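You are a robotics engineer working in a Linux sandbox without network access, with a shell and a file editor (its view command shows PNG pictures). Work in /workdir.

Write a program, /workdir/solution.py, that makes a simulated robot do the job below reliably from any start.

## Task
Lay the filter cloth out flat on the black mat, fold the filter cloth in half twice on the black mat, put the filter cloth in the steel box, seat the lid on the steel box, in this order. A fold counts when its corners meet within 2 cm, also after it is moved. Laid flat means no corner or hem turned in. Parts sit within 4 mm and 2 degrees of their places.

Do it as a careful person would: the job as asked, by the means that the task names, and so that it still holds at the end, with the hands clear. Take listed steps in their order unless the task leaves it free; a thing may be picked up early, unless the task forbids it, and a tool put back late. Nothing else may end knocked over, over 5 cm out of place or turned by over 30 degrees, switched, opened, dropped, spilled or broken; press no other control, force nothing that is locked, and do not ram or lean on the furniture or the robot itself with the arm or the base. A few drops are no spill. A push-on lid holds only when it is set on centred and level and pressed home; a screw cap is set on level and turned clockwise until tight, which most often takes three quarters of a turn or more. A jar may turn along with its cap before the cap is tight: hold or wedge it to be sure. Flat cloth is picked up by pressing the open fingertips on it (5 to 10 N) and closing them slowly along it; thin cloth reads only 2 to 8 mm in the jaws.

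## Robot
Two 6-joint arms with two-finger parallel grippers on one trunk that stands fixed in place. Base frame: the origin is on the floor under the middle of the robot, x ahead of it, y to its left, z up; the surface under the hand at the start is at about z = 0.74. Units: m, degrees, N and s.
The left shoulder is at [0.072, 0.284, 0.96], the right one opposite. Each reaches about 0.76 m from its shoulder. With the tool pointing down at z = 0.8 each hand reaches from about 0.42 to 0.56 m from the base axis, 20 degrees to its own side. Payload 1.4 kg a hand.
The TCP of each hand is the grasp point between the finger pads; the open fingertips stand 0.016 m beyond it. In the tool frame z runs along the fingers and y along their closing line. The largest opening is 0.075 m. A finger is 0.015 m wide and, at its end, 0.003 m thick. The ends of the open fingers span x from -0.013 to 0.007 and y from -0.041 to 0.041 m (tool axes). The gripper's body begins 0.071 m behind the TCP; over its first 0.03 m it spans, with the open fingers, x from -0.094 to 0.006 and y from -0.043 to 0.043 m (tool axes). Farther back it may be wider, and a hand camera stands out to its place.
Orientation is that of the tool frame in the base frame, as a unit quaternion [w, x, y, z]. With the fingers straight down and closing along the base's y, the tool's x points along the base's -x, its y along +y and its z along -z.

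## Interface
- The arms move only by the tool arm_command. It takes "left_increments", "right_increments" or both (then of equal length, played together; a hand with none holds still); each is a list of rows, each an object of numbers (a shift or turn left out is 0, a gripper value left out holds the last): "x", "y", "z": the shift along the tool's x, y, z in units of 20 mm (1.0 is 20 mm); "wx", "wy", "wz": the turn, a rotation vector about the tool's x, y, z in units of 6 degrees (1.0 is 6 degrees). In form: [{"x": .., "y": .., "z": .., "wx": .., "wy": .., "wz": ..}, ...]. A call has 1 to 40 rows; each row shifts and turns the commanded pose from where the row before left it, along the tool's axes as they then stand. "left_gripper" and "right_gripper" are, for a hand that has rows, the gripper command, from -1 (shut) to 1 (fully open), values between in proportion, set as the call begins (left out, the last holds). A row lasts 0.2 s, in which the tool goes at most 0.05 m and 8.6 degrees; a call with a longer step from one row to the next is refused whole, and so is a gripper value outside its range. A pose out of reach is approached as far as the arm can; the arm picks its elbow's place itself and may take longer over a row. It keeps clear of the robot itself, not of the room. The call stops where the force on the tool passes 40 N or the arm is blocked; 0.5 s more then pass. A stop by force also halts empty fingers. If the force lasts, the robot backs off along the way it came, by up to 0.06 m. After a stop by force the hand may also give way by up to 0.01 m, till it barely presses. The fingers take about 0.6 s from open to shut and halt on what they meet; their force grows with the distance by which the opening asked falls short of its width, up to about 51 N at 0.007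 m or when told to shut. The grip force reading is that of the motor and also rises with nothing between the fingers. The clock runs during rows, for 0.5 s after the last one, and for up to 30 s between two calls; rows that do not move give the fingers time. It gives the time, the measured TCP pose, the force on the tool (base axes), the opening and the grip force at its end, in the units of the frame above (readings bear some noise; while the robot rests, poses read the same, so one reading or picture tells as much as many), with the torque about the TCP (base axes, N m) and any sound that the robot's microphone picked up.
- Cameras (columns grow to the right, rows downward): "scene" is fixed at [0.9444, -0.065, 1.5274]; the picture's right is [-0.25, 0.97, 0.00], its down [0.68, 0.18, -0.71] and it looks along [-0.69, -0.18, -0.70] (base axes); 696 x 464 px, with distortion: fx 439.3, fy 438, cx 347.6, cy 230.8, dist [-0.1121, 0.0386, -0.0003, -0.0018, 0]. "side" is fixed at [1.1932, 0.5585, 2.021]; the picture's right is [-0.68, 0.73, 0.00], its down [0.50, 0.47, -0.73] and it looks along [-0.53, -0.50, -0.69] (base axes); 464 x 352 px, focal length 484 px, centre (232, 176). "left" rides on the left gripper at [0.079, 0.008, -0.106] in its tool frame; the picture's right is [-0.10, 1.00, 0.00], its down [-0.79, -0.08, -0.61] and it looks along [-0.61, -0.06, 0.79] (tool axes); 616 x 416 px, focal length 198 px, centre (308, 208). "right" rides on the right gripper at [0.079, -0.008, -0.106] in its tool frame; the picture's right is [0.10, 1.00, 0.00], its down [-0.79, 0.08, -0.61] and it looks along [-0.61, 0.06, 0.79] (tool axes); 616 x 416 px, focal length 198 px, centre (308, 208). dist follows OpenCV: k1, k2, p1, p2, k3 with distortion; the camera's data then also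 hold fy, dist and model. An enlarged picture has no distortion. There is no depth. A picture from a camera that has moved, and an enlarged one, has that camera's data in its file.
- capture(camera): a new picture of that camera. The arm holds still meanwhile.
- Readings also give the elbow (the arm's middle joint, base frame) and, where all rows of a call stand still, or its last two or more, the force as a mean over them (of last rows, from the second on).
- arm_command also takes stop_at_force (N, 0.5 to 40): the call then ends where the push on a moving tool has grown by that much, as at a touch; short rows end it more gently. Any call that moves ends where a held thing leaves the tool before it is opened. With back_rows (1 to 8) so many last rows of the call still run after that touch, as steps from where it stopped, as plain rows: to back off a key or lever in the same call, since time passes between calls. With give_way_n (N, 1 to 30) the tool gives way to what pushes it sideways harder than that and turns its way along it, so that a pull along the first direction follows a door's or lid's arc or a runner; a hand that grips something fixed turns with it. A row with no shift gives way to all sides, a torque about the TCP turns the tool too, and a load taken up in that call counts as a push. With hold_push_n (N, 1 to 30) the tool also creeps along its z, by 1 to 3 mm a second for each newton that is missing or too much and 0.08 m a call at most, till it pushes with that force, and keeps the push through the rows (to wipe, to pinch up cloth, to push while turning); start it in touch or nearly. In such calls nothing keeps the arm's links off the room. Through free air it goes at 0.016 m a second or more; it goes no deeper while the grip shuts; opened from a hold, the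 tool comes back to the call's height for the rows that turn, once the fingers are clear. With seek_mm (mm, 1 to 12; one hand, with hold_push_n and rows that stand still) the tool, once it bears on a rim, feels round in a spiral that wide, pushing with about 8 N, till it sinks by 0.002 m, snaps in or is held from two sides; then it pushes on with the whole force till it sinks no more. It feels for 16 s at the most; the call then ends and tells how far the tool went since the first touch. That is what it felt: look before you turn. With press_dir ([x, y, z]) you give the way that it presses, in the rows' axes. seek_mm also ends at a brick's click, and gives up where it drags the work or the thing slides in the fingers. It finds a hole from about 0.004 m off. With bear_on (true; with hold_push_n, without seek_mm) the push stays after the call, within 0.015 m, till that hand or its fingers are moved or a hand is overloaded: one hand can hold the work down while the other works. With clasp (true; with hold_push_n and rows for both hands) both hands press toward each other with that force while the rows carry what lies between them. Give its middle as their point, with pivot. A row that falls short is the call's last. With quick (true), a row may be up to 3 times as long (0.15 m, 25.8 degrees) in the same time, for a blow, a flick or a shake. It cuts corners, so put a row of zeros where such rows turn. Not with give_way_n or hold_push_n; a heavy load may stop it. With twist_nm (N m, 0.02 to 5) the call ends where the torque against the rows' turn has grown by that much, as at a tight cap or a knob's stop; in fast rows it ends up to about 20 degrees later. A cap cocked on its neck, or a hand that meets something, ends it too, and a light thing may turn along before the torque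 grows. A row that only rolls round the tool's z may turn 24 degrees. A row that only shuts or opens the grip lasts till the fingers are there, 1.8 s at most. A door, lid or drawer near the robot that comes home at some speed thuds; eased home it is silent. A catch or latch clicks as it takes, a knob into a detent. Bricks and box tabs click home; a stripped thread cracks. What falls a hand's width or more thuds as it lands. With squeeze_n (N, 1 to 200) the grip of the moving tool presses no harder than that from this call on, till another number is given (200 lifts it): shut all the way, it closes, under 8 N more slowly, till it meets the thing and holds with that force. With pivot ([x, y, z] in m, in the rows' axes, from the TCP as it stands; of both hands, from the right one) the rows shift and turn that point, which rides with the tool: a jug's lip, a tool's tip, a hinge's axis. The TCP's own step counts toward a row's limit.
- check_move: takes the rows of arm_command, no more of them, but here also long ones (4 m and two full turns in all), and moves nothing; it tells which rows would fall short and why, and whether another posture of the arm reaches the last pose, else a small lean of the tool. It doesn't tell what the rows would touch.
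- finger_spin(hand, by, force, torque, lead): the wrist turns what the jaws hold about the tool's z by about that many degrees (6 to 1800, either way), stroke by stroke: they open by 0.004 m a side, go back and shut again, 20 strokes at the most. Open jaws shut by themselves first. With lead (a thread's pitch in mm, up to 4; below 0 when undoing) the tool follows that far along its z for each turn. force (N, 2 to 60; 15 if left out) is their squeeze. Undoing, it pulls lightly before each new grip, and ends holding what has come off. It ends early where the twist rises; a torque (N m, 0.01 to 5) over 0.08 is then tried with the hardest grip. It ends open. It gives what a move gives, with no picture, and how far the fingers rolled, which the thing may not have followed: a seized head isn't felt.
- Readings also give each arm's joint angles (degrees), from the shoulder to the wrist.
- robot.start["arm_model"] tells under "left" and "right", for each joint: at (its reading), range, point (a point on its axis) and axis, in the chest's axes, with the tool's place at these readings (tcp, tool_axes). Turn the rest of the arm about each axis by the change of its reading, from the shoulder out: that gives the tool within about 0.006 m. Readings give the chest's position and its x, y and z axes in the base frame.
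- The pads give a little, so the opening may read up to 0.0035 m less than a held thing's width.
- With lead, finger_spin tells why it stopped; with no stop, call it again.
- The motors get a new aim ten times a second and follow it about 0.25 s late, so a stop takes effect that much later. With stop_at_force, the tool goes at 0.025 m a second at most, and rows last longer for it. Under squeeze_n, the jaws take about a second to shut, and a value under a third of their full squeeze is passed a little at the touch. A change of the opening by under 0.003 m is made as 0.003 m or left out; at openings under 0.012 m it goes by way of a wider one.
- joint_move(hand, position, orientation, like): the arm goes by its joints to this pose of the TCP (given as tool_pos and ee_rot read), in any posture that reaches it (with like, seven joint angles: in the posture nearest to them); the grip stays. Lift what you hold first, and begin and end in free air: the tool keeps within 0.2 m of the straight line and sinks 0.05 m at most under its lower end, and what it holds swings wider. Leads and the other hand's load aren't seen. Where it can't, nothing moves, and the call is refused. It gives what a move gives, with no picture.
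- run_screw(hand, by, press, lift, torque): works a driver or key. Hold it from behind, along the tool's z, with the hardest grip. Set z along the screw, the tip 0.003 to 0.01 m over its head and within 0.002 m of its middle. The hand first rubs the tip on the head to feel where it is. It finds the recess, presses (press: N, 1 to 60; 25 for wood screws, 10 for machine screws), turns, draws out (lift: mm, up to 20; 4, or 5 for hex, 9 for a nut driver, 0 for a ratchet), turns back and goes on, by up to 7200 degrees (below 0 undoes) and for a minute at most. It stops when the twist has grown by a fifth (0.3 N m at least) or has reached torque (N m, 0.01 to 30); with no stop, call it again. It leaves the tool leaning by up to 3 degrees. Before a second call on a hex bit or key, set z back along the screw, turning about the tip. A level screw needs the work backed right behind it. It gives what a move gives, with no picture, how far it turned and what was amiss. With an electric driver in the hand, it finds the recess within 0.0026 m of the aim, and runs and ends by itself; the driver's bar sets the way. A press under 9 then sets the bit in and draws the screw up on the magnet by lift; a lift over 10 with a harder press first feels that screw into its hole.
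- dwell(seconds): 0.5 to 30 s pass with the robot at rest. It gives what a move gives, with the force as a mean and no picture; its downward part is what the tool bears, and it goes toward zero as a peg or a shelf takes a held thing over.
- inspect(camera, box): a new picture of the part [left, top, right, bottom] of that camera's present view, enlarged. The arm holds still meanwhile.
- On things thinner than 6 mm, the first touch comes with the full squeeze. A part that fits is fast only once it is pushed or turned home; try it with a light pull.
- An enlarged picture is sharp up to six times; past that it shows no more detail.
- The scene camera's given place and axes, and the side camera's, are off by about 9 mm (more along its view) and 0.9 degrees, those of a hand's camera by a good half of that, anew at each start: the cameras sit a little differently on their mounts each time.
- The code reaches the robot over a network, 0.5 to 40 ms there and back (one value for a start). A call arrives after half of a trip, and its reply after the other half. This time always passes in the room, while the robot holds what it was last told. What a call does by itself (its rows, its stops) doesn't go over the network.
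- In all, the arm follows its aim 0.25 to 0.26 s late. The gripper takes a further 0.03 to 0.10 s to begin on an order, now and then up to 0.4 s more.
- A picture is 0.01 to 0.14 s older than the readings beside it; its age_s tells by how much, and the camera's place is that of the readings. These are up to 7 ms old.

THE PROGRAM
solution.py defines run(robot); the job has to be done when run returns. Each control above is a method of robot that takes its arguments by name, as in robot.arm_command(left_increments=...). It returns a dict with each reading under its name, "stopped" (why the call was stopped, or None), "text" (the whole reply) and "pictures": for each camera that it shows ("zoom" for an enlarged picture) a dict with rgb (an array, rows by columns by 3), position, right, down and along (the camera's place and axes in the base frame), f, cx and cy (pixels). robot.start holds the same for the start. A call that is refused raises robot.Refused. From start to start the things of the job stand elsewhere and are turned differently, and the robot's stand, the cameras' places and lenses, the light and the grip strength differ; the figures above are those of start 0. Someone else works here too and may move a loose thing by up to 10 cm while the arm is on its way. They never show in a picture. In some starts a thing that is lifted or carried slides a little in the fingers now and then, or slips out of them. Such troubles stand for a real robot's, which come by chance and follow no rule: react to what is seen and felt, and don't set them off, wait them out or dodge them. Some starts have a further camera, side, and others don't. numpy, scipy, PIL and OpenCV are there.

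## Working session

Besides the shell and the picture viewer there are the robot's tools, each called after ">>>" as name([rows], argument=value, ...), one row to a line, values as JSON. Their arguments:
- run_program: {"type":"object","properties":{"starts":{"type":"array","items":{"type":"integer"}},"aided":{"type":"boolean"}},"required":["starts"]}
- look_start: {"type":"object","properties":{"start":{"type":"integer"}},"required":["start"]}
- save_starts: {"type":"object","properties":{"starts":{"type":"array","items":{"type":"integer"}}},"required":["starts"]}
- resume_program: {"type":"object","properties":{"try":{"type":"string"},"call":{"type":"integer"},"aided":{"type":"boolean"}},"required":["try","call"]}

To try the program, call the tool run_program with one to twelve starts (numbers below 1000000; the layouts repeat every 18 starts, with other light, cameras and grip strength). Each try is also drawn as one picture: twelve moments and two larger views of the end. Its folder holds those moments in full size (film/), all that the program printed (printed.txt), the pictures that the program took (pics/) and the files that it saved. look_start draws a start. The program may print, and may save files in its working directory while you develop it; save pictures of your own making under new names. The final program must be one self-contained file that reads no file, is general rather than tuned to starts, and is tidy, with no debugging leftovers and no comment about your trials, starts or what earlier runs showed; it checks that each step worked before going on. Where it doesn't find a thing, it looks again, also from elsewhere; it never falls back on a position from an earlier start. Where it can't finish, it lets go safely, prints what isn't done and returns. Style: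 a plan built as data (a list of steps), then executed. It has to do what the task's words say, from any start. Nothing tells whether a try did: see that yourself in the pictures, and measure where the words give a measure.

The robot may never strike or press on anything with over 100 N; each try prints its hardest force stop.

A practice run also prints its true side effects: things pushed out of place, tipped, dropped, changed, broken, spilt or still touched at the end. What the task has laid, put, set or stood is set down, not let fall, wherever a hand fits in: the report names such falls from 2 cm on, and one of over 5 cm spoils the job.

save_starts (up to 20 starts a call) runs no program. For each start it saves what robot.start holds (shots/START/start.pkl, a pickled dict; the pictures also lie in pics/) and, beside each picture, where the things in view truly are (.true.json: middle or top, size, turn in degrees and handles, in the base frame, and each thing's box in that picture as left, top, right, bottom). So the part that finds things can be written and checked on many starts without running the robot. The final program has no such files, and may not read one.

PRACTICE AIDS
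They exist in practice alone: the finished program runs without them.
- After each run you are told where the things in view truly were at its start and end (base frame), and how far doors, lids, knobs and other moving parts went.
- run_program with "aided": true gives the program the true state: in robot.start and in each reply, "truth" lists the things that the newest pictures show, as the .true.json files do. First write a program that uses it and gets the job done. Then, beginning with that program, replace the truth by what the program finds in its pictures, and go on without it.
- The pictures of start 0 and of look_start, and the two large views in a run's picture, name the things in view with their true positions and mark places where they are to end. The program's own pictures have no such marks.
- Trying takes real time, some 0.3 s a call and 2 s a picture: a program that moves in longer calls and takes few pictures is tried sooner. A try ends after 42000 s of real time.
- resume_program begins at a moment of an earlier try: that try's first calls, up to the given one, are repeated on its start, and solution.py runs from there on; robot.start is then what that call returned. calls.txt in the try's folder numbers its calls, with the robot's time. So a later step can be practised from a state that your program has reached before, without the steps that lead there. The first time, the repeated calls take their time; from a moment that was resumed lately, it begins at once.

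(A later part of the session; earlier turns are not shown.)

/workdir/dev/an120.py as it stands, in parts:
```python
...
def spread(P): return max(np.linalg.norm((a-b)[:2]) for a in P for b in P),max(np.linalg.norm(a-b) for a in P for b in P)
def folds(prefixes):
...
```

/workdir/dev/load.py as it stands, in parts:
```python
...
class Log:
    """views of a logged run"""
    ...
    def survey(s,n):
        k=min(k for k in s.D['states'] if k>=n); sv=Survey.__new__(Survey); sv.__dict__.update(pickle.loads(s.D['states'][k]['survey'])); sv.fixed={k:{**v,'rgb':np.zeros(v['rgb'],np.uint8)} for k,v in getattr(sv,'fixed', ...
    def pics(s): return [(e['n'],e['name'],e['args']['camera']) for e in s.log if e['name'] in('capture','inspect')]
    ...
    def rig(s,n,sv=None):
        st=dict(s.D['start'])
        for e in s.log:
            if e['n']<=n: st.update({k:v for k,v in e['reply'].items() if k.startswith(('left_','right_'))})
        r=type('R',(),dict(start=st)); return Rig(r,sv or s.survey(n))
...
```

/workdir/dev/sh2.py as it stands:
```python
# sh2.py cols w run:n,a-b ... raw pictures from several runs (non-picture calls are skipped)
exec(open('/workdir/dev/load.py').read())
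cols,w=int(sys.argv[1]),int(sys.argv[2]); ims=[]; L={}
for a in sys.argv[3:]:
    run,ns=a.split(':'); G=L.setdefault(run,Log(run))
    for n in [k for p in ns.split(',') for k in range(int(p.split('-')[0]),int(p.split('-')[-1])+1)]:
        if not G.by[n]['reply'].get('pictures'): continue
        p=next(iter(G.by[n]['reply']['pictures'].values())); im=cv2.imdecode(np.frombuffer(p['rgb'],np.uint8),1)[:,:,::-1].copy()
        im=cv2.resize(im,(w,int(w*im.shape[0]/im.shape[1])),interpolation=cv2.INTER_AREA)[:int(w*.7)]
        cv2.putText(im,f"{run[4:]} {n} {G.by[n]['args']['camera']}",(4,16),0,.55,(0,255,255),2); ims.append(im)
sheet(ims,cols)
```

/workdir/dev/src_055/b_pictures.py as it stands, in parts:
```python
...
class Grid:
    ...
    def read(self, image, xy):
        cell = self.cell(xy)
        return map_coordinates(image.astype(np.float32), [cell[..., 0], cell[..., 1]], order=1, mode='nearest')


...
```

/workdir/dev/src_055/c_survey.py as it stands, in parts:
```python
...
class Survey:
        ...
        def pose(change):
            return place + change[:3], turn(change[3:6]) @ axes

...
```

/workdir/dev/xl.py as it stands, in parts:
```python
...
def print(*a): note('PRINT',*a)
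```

```bash
cd /workdir && cat > dev/an172.py <<'E'
import sys,re,numpy as np
sys.path.insert(0,'/workdir/dev'); from an120 import folds,spread
R=[r for r in folds(['05','049','048']) if 'F2' in r]
out=[]
for r in R:
    L=open(f"/workdir/runs/{r['run']}/notes.txt").read().split('\n')
    k=next(i for i,l in enumerate(L) if l.startswith('['+r['F2n']+']') and '== area' in l)
    s=next((l for l in L[k:k+3] if 'shape' in l),None)
    j=max(i for i,l in enumerate(L[:k]) if 'shape' in l and float(l.split('fill')[1])<1.3 and int(re.search(r' (\d+)\]',l.split('shape')[1])[1])>280) if s else 0
    if s: out.append((eval(re.search(r'shape (\[.*?\])',s)[1]),float(s.split('fill')[1]),r,eval(re.search(r'shape (\[.*?\])',L[j])[1])))
for sd,fill,r,f1 in sorted(out,key=lambda o:o[0][1]):
    print(r['run'],f"{r['hem']:+d}",'F1',f1,'F2',sd,fill,'xy %.0f'%spread(r['F2'])[0],'box %.0f'%spread(r['BOX'])[0] if 'BOX' in r else '')
E
python3 dev/an172.py
```

```text
055_start233 -1 F1 [161, 326] F2 [157, 157] 0.923 xy 12 box 19
050_start184 +1 F1 [166, 326] F2 [160, 160] 0.976 xy 14 box 49
053_start205 -1 F1 [162, 327] F2 [159, 160] 0.966 xy 14 box 12
054_start218 +1 F1 [163, 327] F2 [159, 160] 0.956 xy 9 box 9
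055_start231 +1 F1 [158, 327] F2 [160, 160] 0.973 xy 11 box 9
053_start200 +1 F1 [163, 328] F2 [157, 161] 0.934 xy 17 box 17
053_start202 -1 F1 [164, 328] F2 [161, 161] 0.966 xy 7 box 27
054_start213 +1 F1 [164, 329] F2 [160, 161] 0.977 xy 11 box 12
050_start192 +1 F1 [164, 326] F2 [161, 162] 1.004 xy 17 box 107
050_start196 +1 F1 [160, 327] F2 [160, 162] 1.003 xy 8 box 76
050_start185 +1 F1 [160, 331] F2 [163, 163] 1.0 xy 11 box 51
050_start188 +1 F1 [161, 326] F2 [161, 163] 0.974 xy 14 box 87
053_start201 +1 F1 [162, 329] F2 [162, 163] 0.976 xy 9 box 11
053_start203 -1 F1 [165, 327] F2 [160, 163] 1.01 xy 15 box 12
053_start207 -1 F1 [165, 328] F2 [162, 163] 0.993 xy 14 box 24
053_start208 -1 F1 [163, 324] F2 [160, 163] 0.981 xy 11 box 13
054_start211 -1 F1 [164, 328] F2 [162, 163] 0.997 xy 12 box 93
054_start221 +1 F1 [163, 326] F2 [159, 163] 0.966 xy 18 box 15
055_start228 -1 F1 [165, 328] F2 [162, 163] 1.005 xy 18 box 20
050_start183 +1 F1 [163, 324] F2 [162, 164] 0.996 xy 15 box 26
050_start189 -1 F1 [162, 329] F2 [163, 164] 1.014 xy 15 box 28
050_start191 -1 F1 [157, 331] F2 [160, 164] 0.952 xy 21 box 73
050_start195 +1 F1 [165, 326] F2 [162, 164] 1.021 xy 24 box 81
054_start217 +1 F1 [164, 328] F2 [160, 164] 1.007 xy 11 box 16
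054_start220 +1 F1 [166, 327] F2 [160, 164] 1.011 xy 5 box 18
055_start223 -1 F1 [164, 328] F2 [162, 164] 0.999 xy 10 box 15
055_start224 -1 F1 [162, 328] F2 [162, 164] 0.967 xy 20 box 31
050_start182 +1 F1 [164, 327] F2 [163, 165] 1.025 xy 11 box 17
050_start186 -1 F1 [165, 328] F2 [159, 165] 1.002 xy 11 box 94
050_start189 -1 F1 [164, 334] F2 [159, 165] 0.988 xy 17 box 91
053_start210 -1 F1 [163, 326] F2 [161, 165] 0.978 xy 21 box 23
054_start212 +1 F1 [161, 329] F2 [156, 165] 0.959 xy 14 box 17
054_start219 +1 F1 [161, 331] F2 [161, 165] 1.003 xy 22 box 27
055_start226 -1 F1 [156, 330] F2 [161, 165] 1.013 xy 11 box 55
055_start227 +1 F1 [164, 328] F2 [162, 165] 1.009 xy 13 box 14
055_start225 -1 F1 [163, 327] F2 [164, 167] 1.004 xy 7 box 26
055_start235 -1 F1 [163, 329] F2 [157, 168] 0.963 xy 13 box 21
053_start199 +1 F1 [165, 328] F2 [160, 169] 1.022 xy 10 box 21
053_start206 -1 F1 [164, 326] F2 [163, 169] 1.036 xy 14 box 14
054_start215 -1 F1 [166, 330] F2 [164, 169] 1.02 xy 29 box 27
050_start196 +1 F1 [162, 329] F2 [162, 172] 1.018 xy 17 box 27
053_start209 +1 F1 [163, 330] F2 [161, 172] 1.025 xy 17 box 15
055_start232 +1 F1 [166, 329] F2 [163, 174] 1.02 xy 26 box 33
055_start229 -1 F1 [165, 327] F2 [162, 175] 1.024 xy 18 
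054_start222 -1 F1 [164, 329] F2 [176, 179] 1.138 xy 30 
054_start222 -1 F1 [161, 329] F2 [177, 195] 1.203 xy 67 
```

```bash
cd /workdir && awk '/#### put the cloth/{f=1} f' runs/055_start226/notes.txt | cut -c1-220 | head -60; echo ======; awk '/#### seat the lid/{f=1} f' runs/055_start224/notes.txt | cut -c1-220 | head -60
```

```text
[274 303s] #### put the cloth in the box 1
[279 313s]  miss [9, 1]
[282 318s]  miss [6, -2]
[282 318s] press r [  1. 107.] in -45 face 45 tilt 22 z-0 off 6,-2 F9 step 0.0 |
[285 325s]   swept w34 lag 2 z0.8
[287 326s]    held Straddle r sw0 op75 st0.0 ld0 sl0.85 | w34 z8 pinch -2 tool [[186, -4, -66]]
[287 326s]   stop [23, 73, 35] facing 12 roll -32 tilt 20 short 0
[287 326s]   stop [63, 43, 35] facing -4 roll -43 tilt 20 short 0
[287 326s]   stop [92, 2, 35] facing -21 roll -54 tilt 19 short 0
[287 326s]   stop [114, -42, 35] facing -33 roll -62 tilt 17 short 0
[287 326s]   stop [129, -90, 35] facing -47 roll -70 tilt 14 short 0
[287 326s]   stop [127, -140, 35] facing -65 roll -82 tilt 7 short 0
[287 326s]   stop [106, -185, 45] facing -82 roll -94 tilt 0 short 0
[287 326s]   stop [73, -222, 64] facing -99 roll -103 tilt 0 short 0
[287 326s]   stop [31, -249, 75] facing -113 roll -103 tilt 0 short 0
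[287 326s]   stop [-11, -276, 75] facing -122 roll -102 tilt 0 short 0
[287 326s]   stop [-53, -303, 63] facing -128 roll -101 tilt 0 short 0
[287 326s]   stop [-94, -332, 51] facing -132 roll -100 tilt 0 short 0
[287 326s]   stop [-133, -363, 33] facing -134 roll -99 tilt 0 short 0
[287 326s]   stop [-171, -396, 14] facing -135 roll -111 tilt 20 short 0
[291 339s]   snap tow-1 pic290 [[-70, -275, 51], [-61, -272, 50], [-124, -284, 19], [-121, -291, 27]] D [10, 11, 59, 63, 67, 71] tips [-193, 469, 303] [-183, -395, 17] w [184, 34]
[298 346s] == area 0.0212 open 0.220 top 0.792 [[-70, -274, 50], [-61, -271, 49], [-115, -282, 36], [-110, -287, 41]] D [9, 10, 43, 48, 52, 57]
[298 346s] box score 3.078
[298 346s] boxed [209, 169, 112, 220] [0, 0, 0, 0]
[298 346s] creases 128
[301 346s] #### seat the lid on the box 1
[301 346s] knob tilt 32
[307 351s]    before grip | true-box [356.  45.] 3.0d z-43.0 tilt 1 | thought [ 0.5 -0.7] 0.5d z-0.3 sl[0.3 0.2] | seen [ 0.6 -1. ] 0.5d z-0.3 sl[0.2 0.2]
[318 363s]    carried | true-box [172.  14.] 6.0d z1.0 tilt 7 | thought [25.6 -7.3] -0.2d z16.5 sl[-2.7  0. ] | seen [-2.   6.1] 1.7d z9.8 sl[-4.2 -1.5]
[318 363s] box score 2.329
[318 363s]    beside None
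[318 363s] PRINT seat the lid on the box: the box is not where it was
[328 376s] == area 0.0219 open 0.220 top 0.790 [[-89, -286, 48], [-80, -284, 47], [-130, -290, 39], [-126, -294, 42]] D [6, 9, 38, 42, 47, 51]
[328 376s] box score 2.560
[328 376s]    THINGS lid [ 2.8 57.9] 1.6d z-2.6 sl[0.4 2.4] 0.105 box [22.6  3.9] 4.6d z0.1 sl[0. 0.]
[328 376s] #### seat the lid on the box 2
[328 376s] knob tilt 32
[334 381s]    before grip | true-box [376. -17.] -4.0d z-44.0 tilt 0 | thought [ 2.8 57.9] 1.6d z-2.6 sl[0.4 2.4] | seen None
[334 381s] knob [909, 909, 909, 870, 833]
[334 381s] PRINT seat the lid on the box: the lid is no longer where it was
[339 386s] == area 0.0225 open 0.220 top 0.790 [[-89, -286, 48], [-80, -284, 47], [-130, -290, 39], [-126, -294, 42]] D [6, 9, 38, 42, 47, 51]
[339 386s] box score 2.551
[339 386s]    THINGS lid [ 0.4 -1.5] -0.2d z-0.3 sl[-0.  -0.3] 0.105 box [22.6  3.9] 4.6d z0.1 sl[0. 0.]
[339 386s] #### seat the lid on the box 3
[339 386s] knob tilt 32
[345 391s]    before grip | true-box [376. -17.] -4.0d z-44.0 tilt 0 | thought [ 0.4 -1.5] -0.2d z-0.3 sl[-0.  -0.3] | seen [ 0.7 -1.1] -0.1d z-1.2 sl[0.4 0. ]
[356 403s]    carried | true-box [190.  10.] 5.0d z15.0 tilt 4 | thought [ 4.3 -4.3] -0.2d z1.9 sl[-3.4 -0.2] | seen [-0.8  0. ] -0.3d z0.8 sl[-3.5 -0.8]
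[356 403s] box score 2.630
[356 403s]    beside None
[356 403s] PRINT seat the lid on the box: the box is not where it was
[366 416s] == area 0.0220 open 0.220 top 0.790 [[-89, -286, 48], [-80, -284, 47], [-130, -290, 39], [-126, -294, 42]] D [6, 9, 38, 42, 47, 51]
[366 416s] box score 2.576
[366 416s]    THINGS lid [ 4.5 -1.7] -1.0d z-1.2 sl[-1.  0.] 0.105 box [22.6  3.9] 4.6d z0.1 sl[0. 0.]
[366 416s] #### seat the lid on the box 4
[366 416s] knob tilt 28
[372 420s]    before grip | true-box [357.  -5.] -3.0d z-44.0 tilt 0 | thought [ 4.5 -1.7] -1.0d z-1.2 sl[-1.  0.] | seen [ 1.3 -0.9] 0.4d z-0.9 sl[ 0.3 -0.2]
[383 431s]    carried | true-box [196.   9.] 5.0d z19.0 tilt 3 | thought [ 1.  -4.3] -0.0d z-0.8 sl[-3.  -0.1] | seen [-0.7 -0.1] -0.1d z0.8 sl[-2.4 -0.9]
[383 431s] box score 2.823
[383 431s]    beside None
[383 431s] PRINT seat the lid on the box: the box is not where it was
======
[451 494s] #### seat the lid on the box 1
[451 494s] knob tilt 40
[457 499s]    before grip | true-box [299.  36.] -42.0d z-43.0 tilt 1 | thought [ 0.9 -1.1] -0.1d z-0.0 sl[0.1 0.2] | seen [ 1.1 -1.7] -0.2d z-0.1 sl[0.1 0.2]
[468 511s]    carried | true-box [186.   5.] 0.0d z22.0 tilt 2 | thought [ 0.4 -3. ] 0.3d z-1.6 sl[-1.4  0.3] | seen [ 0.3 -2.4] -0.2d z-0.3 sl[-1.3  0.5]
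[468 511s]    beside [0.1 0. ] -0.3d z-0.0 sl[-0.  0.]
[473 514s]    carried | true-box [-7.  4.] 0.0d z29.0 tilt 2 | thought [ 1.3 -2.2] 0.3d z-1.0 sl[-1.7  0.3] | seen [-0.5 -1.3] 0.5d z0.6 sl[-1.4  0.5]
[473 514s]    under lid [-0.5 -0.7] 0.1d z-0.2 sl[-0.  0.]
[480 520s]    unloaded | true-box [-9. -1.] 0.0d z2.0 tilt 1 | thought [-1.4 -1.8] 0.1d z-0.4 sl[-1.1 -0.1] | aim [-3, -3] box [-103, -318]
[482 522s]    let go | true-box [-9. -1.] 0.0d z0.0 tilt 0 | thought [-2.1 -2.1] 0.1d z1.1 sl[-1.2 -0.2] | aim [-3, -3] box [-103, -318]
[483 523s]    nudged 1 [5, -1, 1]
[484 524s]    nudged 2 [5, 0, 1]
[485 525s]    nudged 3 [3, 0, 1]
[486 526s]    nudged 4.500 [-13, 1, -7]
[487 526s]    nudged aside | true-box [-7. -2.] 0.0d z0.0 tilt 0 | thought [9.8 2.3] 1.3d z7.4 sl[ 2.  -1.2] | aim [-15, 2] box [-91, -323]
[490 529s]    behind | true-box [-8. -2.] 0.0d z0.0 tilt 0 | thought [ -6.3 -15.9] -0.9d z22.6 sl[-2.9  1.7] | aim [-12, 12] box [-94, -333]
[491 530s]    nudged 1 [2, 2, -3]
[492 531s]    nudged 2 [2, 2, -2]
[493 531s]    nudged ahead | true-box [-7.  1.] 0.0d z0.0 tilt 0 | thought [-6.1 -5.7] 2.3d z25.0 sl[-2.7  1.7] | aim [-13, 7] box [-93, -328]
[500 537s] == area 0.0000 open 0.250 top 0.777 [[-45, -246, 9], [-51, -277, 16], [-60, -261, 12], [-46, -251, 9]] D [5, 17, 19, 21, 27, 32]
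[500 537s] knob [484, 502, 920, 952, 952]
[500 537s]    THINGS lid [-0.1 -1.3] -0.0d z0.5 sl[0.2 0.6] 0.105 box [-9.9 10. ] -2.3d z-0.0 sl[-0.  0.]
[510 545s]    END | true-box [-7.  1.] 0.0d z0.0 tilt 0 | thought [-0.1 -1.3] -0.0d z0.5 sl[0.2 0.6] | seen [-0.2 -0.9] 0.1d z0.2 sl[-0.   0.3]
[510 545s]    ridges 0.680 None 0.000 0.000
[510 545s]    ridges 0.538 0.000 0.000 None
[510 545s] #### seat the lid on the box 2
[510 545s] knob tilt 16
[516 550s]    before grip | true-box [-7.  1.] 0.0d z0.0 tilt 0 | thought [-0.1 -1.3] -0.0d z0.5 sl[0.2 0.6] | seen [-0.2 -1.8] 0.2d z-0.0 sl[ 0.  -0.2]
[527 561s]    carried | true-box [177.  11.] -2.0d z26.0 tilt 1 | thought [-1.  -0.1] -0.1d z1.3 sl[-1.1 -0.3] | seen [-0.5 -1.1] -0.3d z-0.2 sl[-0.5 -0.2]
[527 561s]    beside [-11.8  -0.6] 0.2d z-0.3 sl[0. 0.]
[532 564s]    carried | true-box [-18.   4.] 1.0d z27.0 tilt 3 | thought [-0.7 -4. ] -0.3d z-1.2 sl[-2.1 -0.1] | seen [-2.1 -2.6] -0.2d z0.7 sl[-2.4 -0.8]
[532 564s]    under lid [-0.2 -0.8] 0.2d z-0.2 sl[-0. -0.]
[539 571s]    unloaded | true-box [-16.  -1.] 0.0d z4.0 tilt 2 | thought [-1.4 -2.8] 0.2d z0.8 sl[-1.2  0.2] | aim [-15, -4] box [-93, -328]
[541 572s]    let go | true-box [-16.  -1.] 0.0d z3.0 tilt 2 | thought [-5.3 -2.6] -0.0d z-0.7 sl[-1.8  0.2] | aim [-15, -4] box [-93, -328]
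[542 573s]    nudged 1 [2, 0, 1]
[543 573s]    nudged aside | true-box [-16.   1.] 0.0d z3.0 tilt 2 | thought [-5.5  5.3] 1.9d z-1.3 sl[-1.9  0.2] | aim [-15, -5] box [-93, -327]
[546 576s]    behind | true-box [-16.   1.] 0.0d z3.0 tilt 2 | thought [-43.9  -0.8] -0.0d z12.7 sl[-3.1  0.2] | aim [-15, -5] box [-93, -327]
[547 578s]    nudged 1 [-3, 0, -3]
[548 578s]    nudged ahead | true-box [-12.   1.] 0.0d z0.0 tilt 0 | thought [-12.6  -0.4] -0.0d z18.6 sl[-0.4 -0. ] | aim [-15, -5] box [-93, -327]
[555 584s] == area 0.0000 open 0.250 top 0.777 [[-45, -246, 9], [-51, -276, 16], [-60, -260, 12], [-46, -250, 9]] D [4, 17, 19, 21, 27, 31]
[555 584s]    THINGS lid [ 0.  -1.5] 0.0d z0.1 sl[-0.2  0.4] 0.105 box [-11.8  -1.6] 0.2d z-0.3 sl[0. 0.]
[565 590s]    END | true-box [-12.   1.] 0.0d z0.0 tilt 0 | thought [ 0.  -1.5] 0.0d z0.1 sl[-0.2  0.4] | seen [ 0.5 -1.1] -0.0d z0.2 sl[0.2 0.3]
[565 590s]    ridges 0.757 None 0.000 0.000
[565 590s]    ridges 0.747 0.000 0.000 None
[565 590s] #### seat the lid on the box 3
[565 590s] knob tilt 14
[571 594s]    before grip | true-box [-12.   1.] 0.0d z0.0 tilt 0 | thought [ 0.  -1.5] 0.0d z0.1 sl[-0.2  0.4] | seen [ 0.4 -2. ] -0.0d z-0.1 sl[ 0.1 -0. ]
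[582 606s]    carried | true-box [176.   3.] 0.0d z26.0 tilt 1 | thought [-0.7 -3.1] 0.5d z0.8 sl[-1.2  0.1] | seen [-0.8 -1.4] 0.5d z-0.6 sl[-1.   0.1]
[582 606s]    beside [-12.2  -0.5] 0.1d z-0.2 sl[0. 0.]
[587 609s]    carried | true-box [-16.   0.] 0.0d z27.0 tilt 2 | thought [-1.2  0.2] 0.4d z-0.8 sl[-2.3 -0.2] | seen [-1.4 -1.6] 0.1d z0.4 sl[-2.5  0.1]
[587 609s]    under lid [-11.7  -1.1] 0.1d z-0.1 sl[-0. -0.]
[594 616s]    unloaded | true-box [-20.   5.] 0.0d z6.0 tilt 0 | thought [-0.2 -3.3] -0.2d z-0.3 sl[-1.   0.1] | aim [-15, 2] box [-93, -327]
[596 617s]    let go | true-box [-20.   5.] 0.0d z6.0 tilt 0 | thought [-6.8 -3.5] -0.2d z-6.7 sl[-2.3  0. ] | aim [-15, 2] box [-93, -327]
[597 618s]    nudged 1 [0, 0, 1]
[598 618s]    nudged aside | true-box [-19.  -1.] 0.0d z3.0 tilt 2 | thought [ -7.9 -10.1] -2.6d z-4.3 sl[-2.5 -0.1] | aim [-15, 3] box [-93, -328]
[601 621s]    behind | true-box [-19.  -1.] 0.0d z3.0 tilt 2 | thought [-27.   -4.4] 0.2d z11.5 sl[-0.3  0.3] | aim [-15, 3] box [-93, -328]
[602 622s]    nudged 1 [-3, 0, -3]
[603 622s]    nudged ahead | true-box [-12.  -1.] 0.0d z0.0 tilt 0 | thought [-11.6  -3.8] 0.7d z17.1 sl[1.3 0.4] | aim [-15, 3] box [-93, -328]
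[610 628s] == area 0.0000 open 0.250 top 0.777 [[-45, -246, 9], [-51, -276, 16], [-60, -260, 12], [-46, -250, 9]] D [4, 17, 19, 21, 27, 31]
[610 628s]    THINGS lid [-0.3 -1.4] -0.1d z-0.1 sl[-0.2  0.4] 0.105 box [-12.2   0.5] 0.1d z-0.2 sl[0. 0.]
[620 634s]    END | true-box [-12.  -1.] 0.0d z0.0 tilt 0 | thought [-0.3 -1.4] -0.1d z-0.1 sl[-0.2  0.4] | seen [ 0.1 -1. ] -0.1d z0.2 sl[0.1 0.4]
```

```bash
cd /workdir && cat > dev/an173.py <<'E'
exec(open('/workdir/dev/load.py').read())
import re
for run in sorted(r.split('/')[-1] for p in sys.argv[1:] for r in glob.glob(f'/workdir/runs/{p}*')):
    N=open(f'/workdir/runs/{run}/notes.txt').read().split('\n'); L=None
    for i,l in enumerate(N):
        if 'under lid' in l:
            u=next((m for m in N[i:i+3] if 'unloaded' in m),None)
            if not u: continue
            L=L or Log(run); a=int(l[1:].split()[0]); b=int(u[1:].split()[0]); sv=L.survey(b)
            tips=np.array([L.rig(n,sv).right.tip for n in range(a,b+3)]); tilt=np.degrees(np.arccos(-L.rig(b,sv).right.pose()[1][2,2]))
            print(run,f'tilt {tilt:.0f}',u.split('|')[1],u.split('|')[3][:16],[((t-tips[-3])*1e3).round().astype(int).tolist() for t in tips])
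E
python3 dev/an173.py 053 054 055 | cut -c1-330
```

```text
053_start199 tilt 37  true-box [-2.  3.] 0.0d z10.0 tilt 2   aim [-3, 2] box [[5, -6, 29], [4, -2, 13], [1, -3, 12], [5, -3, 15], [3, -4, 13], [2, -1, 2], [0, 0, 0], [0, 0, 0], [0, 0, 0], [0, 0, 0]]
053_start199 tilt 7  true-box [ 1. -6.] 0.0d z12.0 tilt 2   aim [-3, -4] bo [[-1, 12, 23], [-2, 1, 12], [-6, 3, 9], [-1, 1, 10], [-5, 2, 6], [0, 0, 1], [0, 0, 0], [0, 0, 0], [0, 0, 0], [0, 0, 0]]
053_start199 tilt 3  true-box [-4. -4.] 0.0d z6.0 tilt 1   aim [-3, -3] bo [[3, 9, 21], [1, 0, 10], [2, 2, 9], [1, 1, 9], [1, 0, 2], [0, 0, 0], [0, 0, 0], [0, 0, -2], [0, 0, -2]]
053_start200 tilt 47  true-box [-1.  3.] 0.0d z5.0 tilt 1   aim [-3, 3] box [[1, -6, 25], [2, -5, 13], [-3, -1, 8], [-2, 0, 7], [1, 0, 10], [1, -1, 1], [0, 0, 0], [0, 0, 0], [-2, 0, -2], [-2, 0, -2]]
053_start201 tilt 46  true-box [-3.  0.] -1.0d z4.0 tilt 2   aim [-4, 1] box [[3, -2, 30], [3, 1, 15], [1, 1, 12], [0, 1, 10], [1, 0, 3], [0, 0, 0], [0, 0, 0], [0, 0, 1], [0, 0, 1]]
053_start202 tilt 42  true-box [-4. -6.] 0.0d z6.0 tilt 0   aim [-4, -5] bo [[3, 12, 25], [2, 4, 11], [3, 6, 9], [5, 2, 10], [4, 7, 9], [2, 1, 2], [0, 0, 0], [0, 0, 0], [1, 2, 1], [1, 2, 1]]
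053_start203 tilt 34  true-box [-5.  1.] 0.0d z3.0 tilt 2   aim [-3, 1] box [[3, -5, 26], [2, -1, 14], [2, 1, 11], [1, 0, 2], [0, 0, 0], [0, 0, 0], [-1, 0, -2], [-1, 0, -2]]
053_start205 tilt 26  true-box [-2.  3.] 0.0d z6.0 tilt 0   aim [-2, 2] box [[3, -4, 23], [1, 0, 8], [-1, 1, 7], [0, 0, 0], [0, 0, 0], [0, 0, 0], [1, 0, 1], [1, 0, 1]]
053_start206 tilt 40  true-box [-3. -2.] 0.0d z6.0 tilt 0   aim [-4, -4] bo [[3, 3, 24], [-1, 0, 8], [0, -1, 8], [0, 0, 0], [0, 0, 0], [0, 0, 0], [-2, -1, -5], [-2, -1, -5]]
053_start207 tilt 51  true-box [-1.  4.] 0.0d z5.0 tilt 1   aim [-3, 2] box [[3, -8, 27], [0, 1, 12], [-1, 2, 9], [1, 0, 2], [0, 0, 0], [0, 0, 0], [-2, 0, -1], [-2, 0, -1]]
053_start209 tilt 9  true-box [-3.  9.] 0.0d z5.0 tilt 2   aim [-3, 2] box [[-9, 2, 17], [1, 2, 12], [1, 2, 10], [2, 1, 2], [0, 0, 0], [0, 0, 0], [-1, 0, -1], [-1, 0, -1]]
053_start209 tilt 1  true-box [-2. -5.] 0.0d z6.0 tilt 1   aim [-3, -4] bo [[4, 7, 22], [-2, -1, 7], [-2, 0, 8], [3, -1, 11], [-2, 0, 8], [0, 0, 0], [0, 0, 0], [0, 0, 0], [-2, 0, -3], [-2, 0, -3]]
053_start210 tilt 36  true-box [-2.  0.] -1.0d z3.0 tilt 2   aim [-3, 2] box [[6, 0, 28], [-1, 4, 10], [3, 1, 13], [3, 3, 13], [0, 2, 11], [1, 1, 2], [0, 0, 0], [0, 0, 0], [0, 2, 1], [0, 2, 1]]
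054_start211 tilt 28  true-box [-3.  1.] -1.0d z4.0 tilt 2   aim [-3, 3] box [[3, -3, 24], [2, -1, 12], [1, 0, 11], [1, 0, 11], [1, 0, 2], [0, 0, 0], [0, 0, 0], [0, 0, 0], [0, 0, 0]]
054_start211 tilt 12  true-box [-3. -3.] 0.0d z6.0 tilt 0   aim [-3, -3] bo [[1, 3, 22], [1, -4, 9], [1, -1, 9], [0, -5, 10], [1, -2, 10], [0, -1, 1], [0, 0, 0], [0, 0, 0], [-2, 0, -2], [-2, 0, -2]]
054_start211 tilt 12  true-box [-6.  1.] 0.0d z3.0 tilt 2   aim [-3, 3] box [[4, -1, 25], [3, 0, 13], [4, -2, 13], [4, -1, 12], [1, -1, 1], [0, 0, 0], [0, 0, 0], [0, -1, 1], [0, -1, 1]]
054_start211 tilt 13  true-box [-4. -6.] 1.0d z6.0 tilt 1   aim [-3, -3] bo [[1, 3, 21], [0, -4, 9], [-2, -1, 7], [0, -1, 9], [0, 0, 1], [0, 0, 0], [0, 0, 0], [-2, 0, -3], [-2, 0, -3]]
054_start212 tilt 21  true-box [-5.  1.] 0.0d z6.0 tilt 1   aim [-3, 1] box [[4, -3, 23], [2, 0, 8], [1, 1, 7], [0, 0, 0], [0, 0, 0], [0, 0, 0], [1, -2, 0], [1, -2, 0]]
054_start213 tilt 30  true-box [-4.  6.] 0.0d z6.0 tilt 0   aim [-3, 1] box [[4, -9, 21], [1, 1, 10], [2, 0, 2], [0, 0, 0], [0, 0, 0], [0, 0, 0], [0, 0, 0]]
054_start215 tilt 30  true-box [-2.  5.] 1.0d z6.0 tilt 0   aim [-4, 1] box [[-1, -9, 24], [0, 0, 10], [-2, -1, 7], [-1, -3, 7], [0, -1, 0], [0, 0, 0], [0, 0, 0], [0, -1, 0], [0, -1, 0]]
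054_start217 tilt 15  true-box [-5. -3.] 0.0d z6.0 tilt 0   aim [-3, -4] bo [[6, 5, 22], [2, -1, 7], [0, 0, 0], [0, 0, 0], [0, 0, 0], [0, 0, -4], [0, 0, -4]]
054_start219 tilt 44  true-box [-3.  2.] 0.0d z4.0 tilt 2   aim [-3, 2] box [[4, -4, 28], [-1, -1, 12], [-1, -1, 11], [1, -1, 12], [0, -1, 11], [1, 0, 2], [0, 0, 0], [0, 0, 0], [-3, 1, -3], [-3, 1, -3]]
054_start220 tilt 44  true-box [0. 3.] 1.0d z5.0 tilt 1   aim [-3, 3] box [[1, -6, 27], [-2, -2, 11], [1, -1, 10], [0, -1, 10], [-1, -2, 9], [2, 0, 3], [0, 0, 0], [0, 0, 0], [-1, 0, -1], [-1, 0, -1]]
054_start221 tilt 34  true-box [-3.  2.] 0.0d z6.0 tilt 0   aim [-4, 1] box [[5, -5, 24], [0, -2, 9], [0, -1, 8], [0, 0, 0], [0, 0, 0], [0, 0, 0], [-3, 0, -5], [-3, 0, -5]]
055_start223 tilt 25  true-box [-3.  3.] 0.0d z6.0 tilt 0   aim [-3, 2] box [[6, -7, 23], [0, -2, 8], [5, 0, 9], [2, -1, 8], [-1, 0, 7], [1, 1, 1], [0, 0, 0], [0, 0, 0], [1, 0, 1], [1, 0, 1]]
055_start224 tilt 38  true-box [-9. -1.] 0.0d z2.0 tilt 1   aim [-3, -3] bo [[3, 6, 28], [1, 1, 11], [6, 2, 11], [6, -1, 11], [5, 2, 11], [2, 1, 2], [0, 0, 0], [0, 0, 0], [-1, 0, -1], [-1, 0, -1]]
055_start224 tilt 14  true-box [-16.  -1.] 0.0d z4.0 tilt 2   aim [-15, -4] b [[-3, 5, 23], [-4, 1, 9], [-4, 1, 7], [-4, 0, 6], [2, 1, 9], [1, 1, 1], [0, 0, 0], [0, 0, 0], [-4, 0, -2], [-4, 0, -2]]
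055_start224 tilt 12  true-box [-20.   5.] 0.0d z6.0 tilt 0   aim [-15, 2] bo [[3, -3, 22], [0, 2, 9], [-3, 0, 6], [6, 0, 9], [6, 0, 9], [0, 0, 0], [0, 0, 0], [0, 0, 0], [-7, 0, -6], [-7, 0, -6]]
055_start225 tilt 50  true-box [-3.  5.] 0.0d z6.0 tilt 0   aim [-3, 3] box [[1, -8, 25], [2, -1, 15], [1, -3, 10], [4, 1, 12], [1, -1, 9], [0, 0, 0], [0, 0, 0], [0, 0, 0], [-1, 0, 0], [-1, 0, 0]]
055_start226 tilt 30  true-box [10. -2.] -3.0d z15.0 tilt 4   aim [-4, 2] box [[4, -3, 24], [1, 0, 10], [0, 1, 10], [-1, 1, 9], [-1, 1, 9], [1, 0, 0], [0, 0, 0], [0, 0, 0], [-7, 0, -2], [-7, 0, -2]]
055_start227 tilt 19  true-box [-1. -3.] 0.0d z5.0 tilt 0   aim [-3, -4] bo [[2, 6, 26], [0, 0, 12], [4, 0, 12], [1, -1, 11], [-1, 2, 10], [0, 0, 0], [0, 0, 0], [0, 0, 0], [0, 0, 0], [0, 0, 0]]
055_start228 tilt 31  true-box [-4.  3.] 0.0d z6.0 tilt 0   aim [-3, 2] box [[4, -5, 24], [1, 0, 6], [-1, 2, 5], [0, 1, 7], [2, -1, 10], [1, 0, 1], [0, 0, 0], [0, 0, 0], [1, -2, 0], [1, -2, 0]]
055_start231 tilt 31  true-box [-3.  3.] 0.0d z6.0 tilt 0   aim [-4, 2] box [[5, -5, 26], [1, -1, 11], [1, -2, 9], [1, 0, 1], [0, 0, 0], [0, 0, 0], [0, 0, 1], [0, 0, 1]]
055_start232 tilt 43  true-box [-2.  1.] 0.0d z3.0 tilt 1   aim [-2, 2] box [[5, -1, 28], [4, 0, 19], [1, 3, 14], [0, 1, 12], [5, 3, 16], [5, -1, 6], [0, 0, 0], [0, 0, 0], [1, 2, 1], [1, 2, 1]]
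055_start235 tilt 17  true-box [-3.  3.] 1.0d z6.0 tilt 0   aim [-3, 2] box [[3, -3, 22], [-2, 2, 6], [5, -1, 10], [3, 0, 9], [-1, 2, 6], [1, 0, 0], [0, 0, 0], [0, 0, 0], [-4, 1, -4], [-4, 1, -4]]
```

```bash
cd /workdir && python3 - <<'E'
exec(open('/workdir/dev/load.py').read())
L=Log('055_start226'); print([p for p in L.pics() if 270<p[0]<320])
L=Log('055_start224'); print([p for p in L.pics() if 520<p[0]<535])
E
grep -h -E "nudged|unloaded|let go" runs/05[345]*/notes.txt | cut -c1-100 | awk '{$1="";$2="";print}' | tr '\n' ';' | sed 's/unloaded/\nunloaded/g; s/| thought[^;]*//g; s/true-box//g; s/  */ /g' | cut -c1-330
```

```text
[(271, 'inspect', 'scene'), (272, 'inspect', 'side'), (273, 'inspect', 'scene'), (274, 'inspect', 'side'), (276, 'capture', 'right'), (283, 'inspect', 'right'), (287, 'inspect', 'right'), (290, 'inspect', 'scene'), (291, 'inspect', 'side'), (295, 'capture', 'left'), (296, 'capture', 'right'), (297, 'inspect', 'scene'), (298, 'inspect', 'side'), (299, 'inspect', 'right'), (300, 'inspect', 'scene'), (301, 'inspect', 'side'), (303, 'inspect', 'scene'), (304, 'inspect', 'side'), (305, 'capture', 'left'), (306, 'inspect', 'left'), (307, 'capture', 'right'), (315, 'inspect', 'scene'), (316, 'inspect', 'side'), (317, 'capture', 'left'), (318, 'inspect', 'left')]
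[(524, 'inspect', 'scene'), (525, 'inspect', 'side'), (526, 'capture', 'left'), (527, 'inspect', 'left'), (529, 'inspect', 'scene'), (530, 'inspect', 'side'), (531, 'capture', 'left'), (532, 'inspect', 'left')]
 
unloaded | [-2. 3.] 0.0d z10.0 tilt 2 ; let go | [-2. 2.] 0.0d z3.0 tilt 2 ; nudged 1 [-3, 0, -4]; nudged aside | [-2. 1.] 0.0d z3.0 tilt 2 ; nudged 1 [-10, 0, -12]; nudged ahead | [-2. 1.] 0.0d z3.0 tilt 2 ; 
unloaded | [ 1. -6.] 0.0d z12.0 tilt 2 ; let go | [ 1. -6.] 0.0d z6.0 tilt 2 ; nudged 1 [-7, -5, -7]; nudged aside | [ 1. -6.] 0.0d z6.0 tilt 2 ; nudged 1 [-10, 0, -9]; nudged ahead | [ 1. -6.] 0.0d z6.0 tilt 2 ; 
unloaded | [-4. -4.] 0.0d z6.0 tilt 1 ; let go | [-4. -4.] 0.0d z6.0 tilt 2 ; nudged 1 [-4, -4, 1]; nudged aside | [-2. 0.] 0.0d z3.0 tilt 2 ; nudged 1 [5, -2, -1]; nudged 2 [5, -2, -1]; nudged 3 [-1, -1, -4]; nudged ahead | [ 1. -1.] 0.0d z0.0 tilt 0 ; 
unloaded | [-1. 3.] 0.0d z5.0 tilt 1 ; let go | [-1. 3.] 0.0d z3.0 tilt 2 ; nudged 1 [0, 1, 2]; nudged aside | [-1. -2.] 0.0d z0.0 tilt 0 ; nudged 1 [-6, 2, -7]; nudged ahead | [ 1. -2.] 0.0d z0.0 tilt 0 ; 
unloaded | [-3. 0.] -1.0d z4.0 tilt 2 ; let go | [-3. 0.] -1.0d z3.0 tilt 2 ; nudged 1 [2, 0, 1]; nudged 2 [0, 0, 1]; nudged aside | [-3. -1.] 0.0d z3.0 tilt 2 ; nudged 1 [-4, 1, -6]; nudged ahead | [ 2. -2.] 0.0d z0.0 tilt 0 ; 
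unloaded | [-4. -6.] 0.0d z6.0 tilt 0 ; let go | [-4. -6.] 0.0d z6.0 tilt 1 ; nudged 1 [-3, 0, 1]; nudged aside | [-2. 0.] 0.0d z3.0 tilt 2 ; nudged 1 [-5, -2, -4]; nudged ahead | [ 2. -1.] 0.0d z0.0 tilt 0 ; 
unloaded | [-5. 1.] 0.0d z3.0 tilt 2 ; let go | [-5. 1.] 0.0d z3.0 tilt 2 ; nudged 1 [2, 1, 0]; nudged aside | [-5. -2.] 0.0d z3.0 tilt 2 ; nudged 1 [2, 1, 1]; nudged 2 [2, 0, 1]; nudged ahead | [ 1. -2.] 0.0d z0.0 tilt 0 ; 
unloaded | [-2. 3.] 0.0d z6.0 tilt 0 ; let go | [-2. 2.] 0.0d z6.0 tilt 2 ; nudged 1 [-1, 3, 4]; nudged aside | [ 1. -2.] 0.0d z0.0 tilt 0 ; nudged 1 [7, -2, 4]; nudged 2 [5, 1, 4]; nudged 3 [-2, 0, 0]; nudged ahead | [ 2. -2.] 0.0d z0.0 tilt 0 ; 
unloaded | [-3. -2.] 0.0d z6.0 tilt 0 ; let go | [-3. -2.] 0.0d z6.0 tilt 2 ; nudged 1 [-1, 0, 0]; nudged aside | [ 0. -3.] 0.0d z3.0 tilt 2 ; nudged 1 [0, -3, -3]; nudged ahead | [1. 1.] 0.0d z0.0 tilt 0 ; 
unloaded | [-1. 4.] 0.0d z5.0 tilt 1 ; let go | [-1. 3.] 0.0d z3.0 tilt 2 ; nudged 1 [0, 0, 0]; nudged aside | [-1. -2.] 0.0d z0.0 tilt 0 ; nudged 1 [-4, -1, -6]; nudged ahead | [ 1. -1.] 0.0d z0.0 tilt 0 ; 
unloaded | [-3. 9.] 0.0d z5.0 tilt 2 ; let go | [-3. 9.] 0.0d z3.0 tilt 2 ; nudged 1 [2, 0, 1]; nudged aside | [-3. 8.] 0.0d z3.0 tilt 2 ; nudged 1 [-1, 1, -3]; nudged ahead | [1. 8.] 0.0d z0.0 tilt 0 ; 
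unloaded | [-2. -5.] 0.0d z6.0 tilt 1 ; let go | [-2. -5.] 0.0d z6.0 tilt 2 ; nudged 1 [-1, -4, 1]; nudged aside | [-2. 1.] 0.0d z3.0 tilt 2 ; nudged 1 [9, 3, -1]; nudged 2 [-11, 2, -3]; nudged ahead | [1. 1.] 0.0d z0.0 tilt 0 ; 
unloaded | [-2. 0.] -1.0d z3.0 tilt 2 ; let go | [-2. 0.] -1.0d z3.0 tilt 2 ; nudged 1 [2, 1, 1]; nudged 2 [1, 0, 1]; nudged aside | [-2. -1.] 0.0d z3.0 tilt 2 ; nudged 1 [3, 0, 4]; nudged 2 [1, -1, 2]; nudged ahead | [2. 0.] 0.0d z0.0 tilt 0 ; 
unloaded | [-3. 1.] -1.0d z4.0 tilt 2 ; let go | [-3. 1.] 0.0d z3.0 tilt 2 ; nudged 1 [2, 2, 2]; nudged 2 [1, 2, 0]; nudged aside | [-3. -2.] 0.0d z3.0 tilt 2 ; nudged 1 [-1, 1, -3]; nudged ahead | [ 2. -1.] 0.0d z0.0 tilt 0 ; 
unloaded | [-3. -3.] 0.0d z6.0 tilt 0 ; let go | [-2. -3.] 0.0d z6.0 tilt 2 ; nudged 1 [2, -1, 1]; nudged aside | [-3. 2.] 0.0d z3.0 tilt 2 ; nudged 1 [-4, 1, -3]; nudged ahead | [1. 1.] 0.0d z0.0 tilt 0 ; 
unloaded | [-6. 1.] 0.0d z3.0 tilt 2 ; let go | [-6. 1.] 0.0d z3.0 tilt 2 ; nudged 1 [2, 1, 3]; nudged 2 [-2, 1, 1]; nudged aside | [-8. -1.] 0.0d z0.0 tilt 0 ; nudged 1 [10, -3, 3]; nudged 2 [7, -2, 2]; nudged 3 [0, 2, 1]; nudged ahead | [-8. -1.] 0.0d z0.0 tilt 0 ; 
unloaded | [-4. -6.] 1.0d z6.0 tilt 1 ; let go | [-3. -5.] 1.0d z6.0 tilt 2 ; nudged 1 [0, -1, 1]; nudged aside | [-2. 1.] 1.0d z3.0 tilt 2 ; nudged 1 [6, 2, 3]; nudged 2 [7, 1, 3]; nudged 3 [-4, 1, -1]; nudged ahead | [1. 1.] 0.0d z0.0 tilt 0 ; 
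unloaded | [-5. 1.] 0.0d z6.0 tilt 1 ; let go | [-4. 3.] 0.0d z6.0 tilt 1 ; nudged 1 [4, 0, 1]; nudged 2 [1, -1, 0]; nudged aside | [-5. -2.] 0.0d z3.0 tilt 2 ; nudged 1 [-5, 2, -5]; nudged ahead | [ 1. -1.] 0.0d z0.0 tilt 0 ; 
unloaded | [-4. 6.] 0.0d z6.0 tilt 0 ; let go | [-3. 5.] 0.0d z6.0 tilt 2 ; nudged 1 [-1, 1, 1]; nudged aside | [-2. -1.] 0.0d z3.0 tilt 2 ; nudged 1 [-1, -3, -2]; nudged ahead | [ 2. -2.] 0.0d z0.0 tilt 0 ; 
unloaded | [-2. 5.] 1.0d z6.0 tilt 0 ; let go | [0. 5.] 0.0d z3.0 tilt 2 ; nudged 1 [-1, 2, 4]; nudged aside | [ 0. -2.] 0.0d z0.0 tilt 0 ; nudged 1 [-3, -2, -6]; nudged ahead | [ 1. -2.] 0.0d z0.0 tilt 0 ; 
unloaded | [-5. -3.] 0.0d z6.0 tilt 0 ; let go | [-4. -3.] 0.0d z6.0 tilt 1 ; nudged 1 [0, -2, 1]; nudged aside | [-4. 1.] 0.0d z3.0 tilt 2 ; nudged 1 [5, -2, 3]; nudged 2 [3, -3, 2]; nudged 3 [1, -1, 2]; nudged ahead | [2. 0.] 0.0d z0.0 tilt 0 ; 
unloaded | [-3. 2.] 0.0d z4.0 tilt 2 ; let go | [-3. 1.] 0.0d z3.0 tilt 2 ; nudged 1 [-1, 4, 2]; nudged aside | [-3. -1.] 0.0d z3.0 tilt 2 ; nudged 1 [-6, 4, -7]; nudged ahead | [ 1. -1.] 0.0d z0.0 tilt 0 ; 
unloaded | [0. 3.] 1.0d z5.0 tilt 1 ; let go | [0. 3.] 1.0d z3.0 tilt 2 ; nudged 1 [0, -1, -1]; nudged aside | [-1. -2.] 0.0d z0.0 tilt 0 ; nudged 1 [-5, 3, -8]; nudged ahead | [ 2. -2.] 0.0d z0.0 tilt 0 ; 
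unloaded | [-3. 2.] 0.0d z6.0 tilt 0 ; let go | [-2. 1.] 0.0d z6.0 tilt 2 ; nudged 1 [0, 1, 0]; nudged aside | [-1. -2.] 0.0d z3.0 tilt 2 ; nudged 1 [4, 0, 3]; nudged 2 [3, 1, 3]; nudged 3 [-1, 0, 1]; nudged ahead | [ 1. -1.] 0.0d z0.0 tilt 0 ; 
unloaded | [-3. 3.] 0.0d z6.0 tilt 0 ; let go | [-3. 2.] 0.0d z6.0 tilt 2 ; nudged 1 [0, 3, 3]; nudged aside | [-2. -2.] 0.0d z3.0 tilt 2 ; nudged 1 [-6, -1, -4]; nudged ahead | [ 1. -1.] 0.0d z0.0 tilt 0 ; 
unloaded | [-9. -1.] 0.0d z2.0 tilt 1 ; let go | [-9. -1.] 0.0d z0.0 tilt 0 ; nudged 1 [5, -1, 1]; nudged 2 [5, 0, 1]; nudged 3 [3, 0, 1]; nudged 4.500 [-13, 1, -7]; nudged aside | [-7. -2.] 0.0d z0.0 tilt 0 ; nudged 1 [2, 2, -3]; nudged 2 [2, 2, -2]; nudged ahead | [-7. 1.] 0.0d z0.0 tilt 0 ; 
unloaded | [-16. -1.] 0.0d z4.0 tilt 2 ; let go | [-16. -1.] 0.0d z3.0 tilt 2 ; nudged 1 [2, 0, 1]; nudged aside | [-16. 1.] 0.0d z3.0 tilt 2 ; nudged 1 [-3, 0, -3]; nudged ahead | [-12. 1.] 0.0d z0.0 tilt 0 ; 
unloaded | [-20. 5.] 0.0d z6.0 tilt 0 ; let go | [-20. 5.] 0.0d z6.0 tilt 0 ; nudged 1 [0, 0, 1]; nudged aside | [-19. -1.] 0.0d z3.0 tilt 2 ; nudged 1 [-3, 0, -3]; nudged ahead | [-12. -1.] 0.0d z0.0 tilt 0 ; 
unloaded | [-3. 5.] 0.0d z6.0 tilt 0 ; let go | [-3. 4.] 0.0d z6.0 tilt 2 ; nudged 1 [-1, 0, 0]; nudged aside | [-3. -1.] 0.0d z3.0 tilt 2 ; nudged 1 [-3, -1, -7]; nudged ahead | [ 1. -1.] 0.0d z0.0 tilt 0 ; 
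unloaded | [10. -2.] -3.0d z15.0 tilt 4 ; let go | [12. -3.] -3.0d z5.0 tilt 2 ; nudged 1 [-11, 11, -2]; nudged aside | [12. -3.] -3.0d z5.0 tilt 2 ; nudged 1 [-3, 1, -1]; nudged ahead | [17. -1.] -2.0d z5.0 tilt 2 ; 
unloaded | [-1. -3.] 0.0d z5.0 tilt 0 ; let go | [-1. -3.] 0.0d z3.0 tilt 2 ; nudged 1 [-1, -3, 1]; nudged aside | [-1. 2.] 0.0d z0.0 tilt 0 ; nudged 1 [-3, 1, -5]; nudged ahead | [1. 1.] 0.0d z0.0 tilt 0 ; 
unloaded | [-4. 3.] 0.0d z6.0 tilt 0 ; let go | [-4. 5.] 0.0d z6.0 tilt 0 ; nudged 1 [1, -1, 2]; nudged aside | [-2. -2.] 0.0d z3.0 tilt 2 ; nudged 1 [4, -2, 3]; nudged 2 [4, -2, 2]; nudged 3 [0, -1, 0]; nudged ahead | [ 2. -1.] 0.0d z0.0 tilt 0 ; 
unloaded | [-3. 3.] 0.0d z6.0 tilt 0 ; let go | [-3. 2.] 0.0d z6.0 tilt 2 ; nudged 1 [0, 3, 5]; nudged aside | [-3. -2.] 0.0d z3.0 tilt 2 ; nudged 1 [-4, 2, -5]; nudged ahead | [ 1. -2.] 0.0d z0.0 tilt 0 ; 
unloaded | [-2. 1.] 0.0d z3.0 tilt 1 ; let go | [-1. 1.] 0.0d z0.0 tilt 0 ; nudged 1 [1, -1, 0]; nudged aside | [-1. -1.] 0.0d z0.0 tilt 0 ; nudged 1 [-5, 1, -8]; nudged ahead | [ 2. -1.] 0.0d z0.0 tilt 0 ; 
unloaded | [-3. 3.] 1.0d z6.0 tilt 0 ; let go | [-3. 3.] 1.0d z6.0 tilt 2 ; nudged 1 [-1, 1, 0]; nudged aside | [-3. -2.] 0.0d z3.0 tilt 2 ; nudged 1 [4, 0, -3]; nudged 2 [4, 0, -3]; nudged 3 [2, -3, -3]; nudged 4.500 [-32, 7, -12]; nudged ahead | [ 1. -2.] 0.0d z0.0 tilt 0 ;
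```

```bash
cd /workdir && python3 dev/sh2.py 3 600 055_start224:524-525,527 055_start226:290,297,299 && nproc
```

```text
2
```

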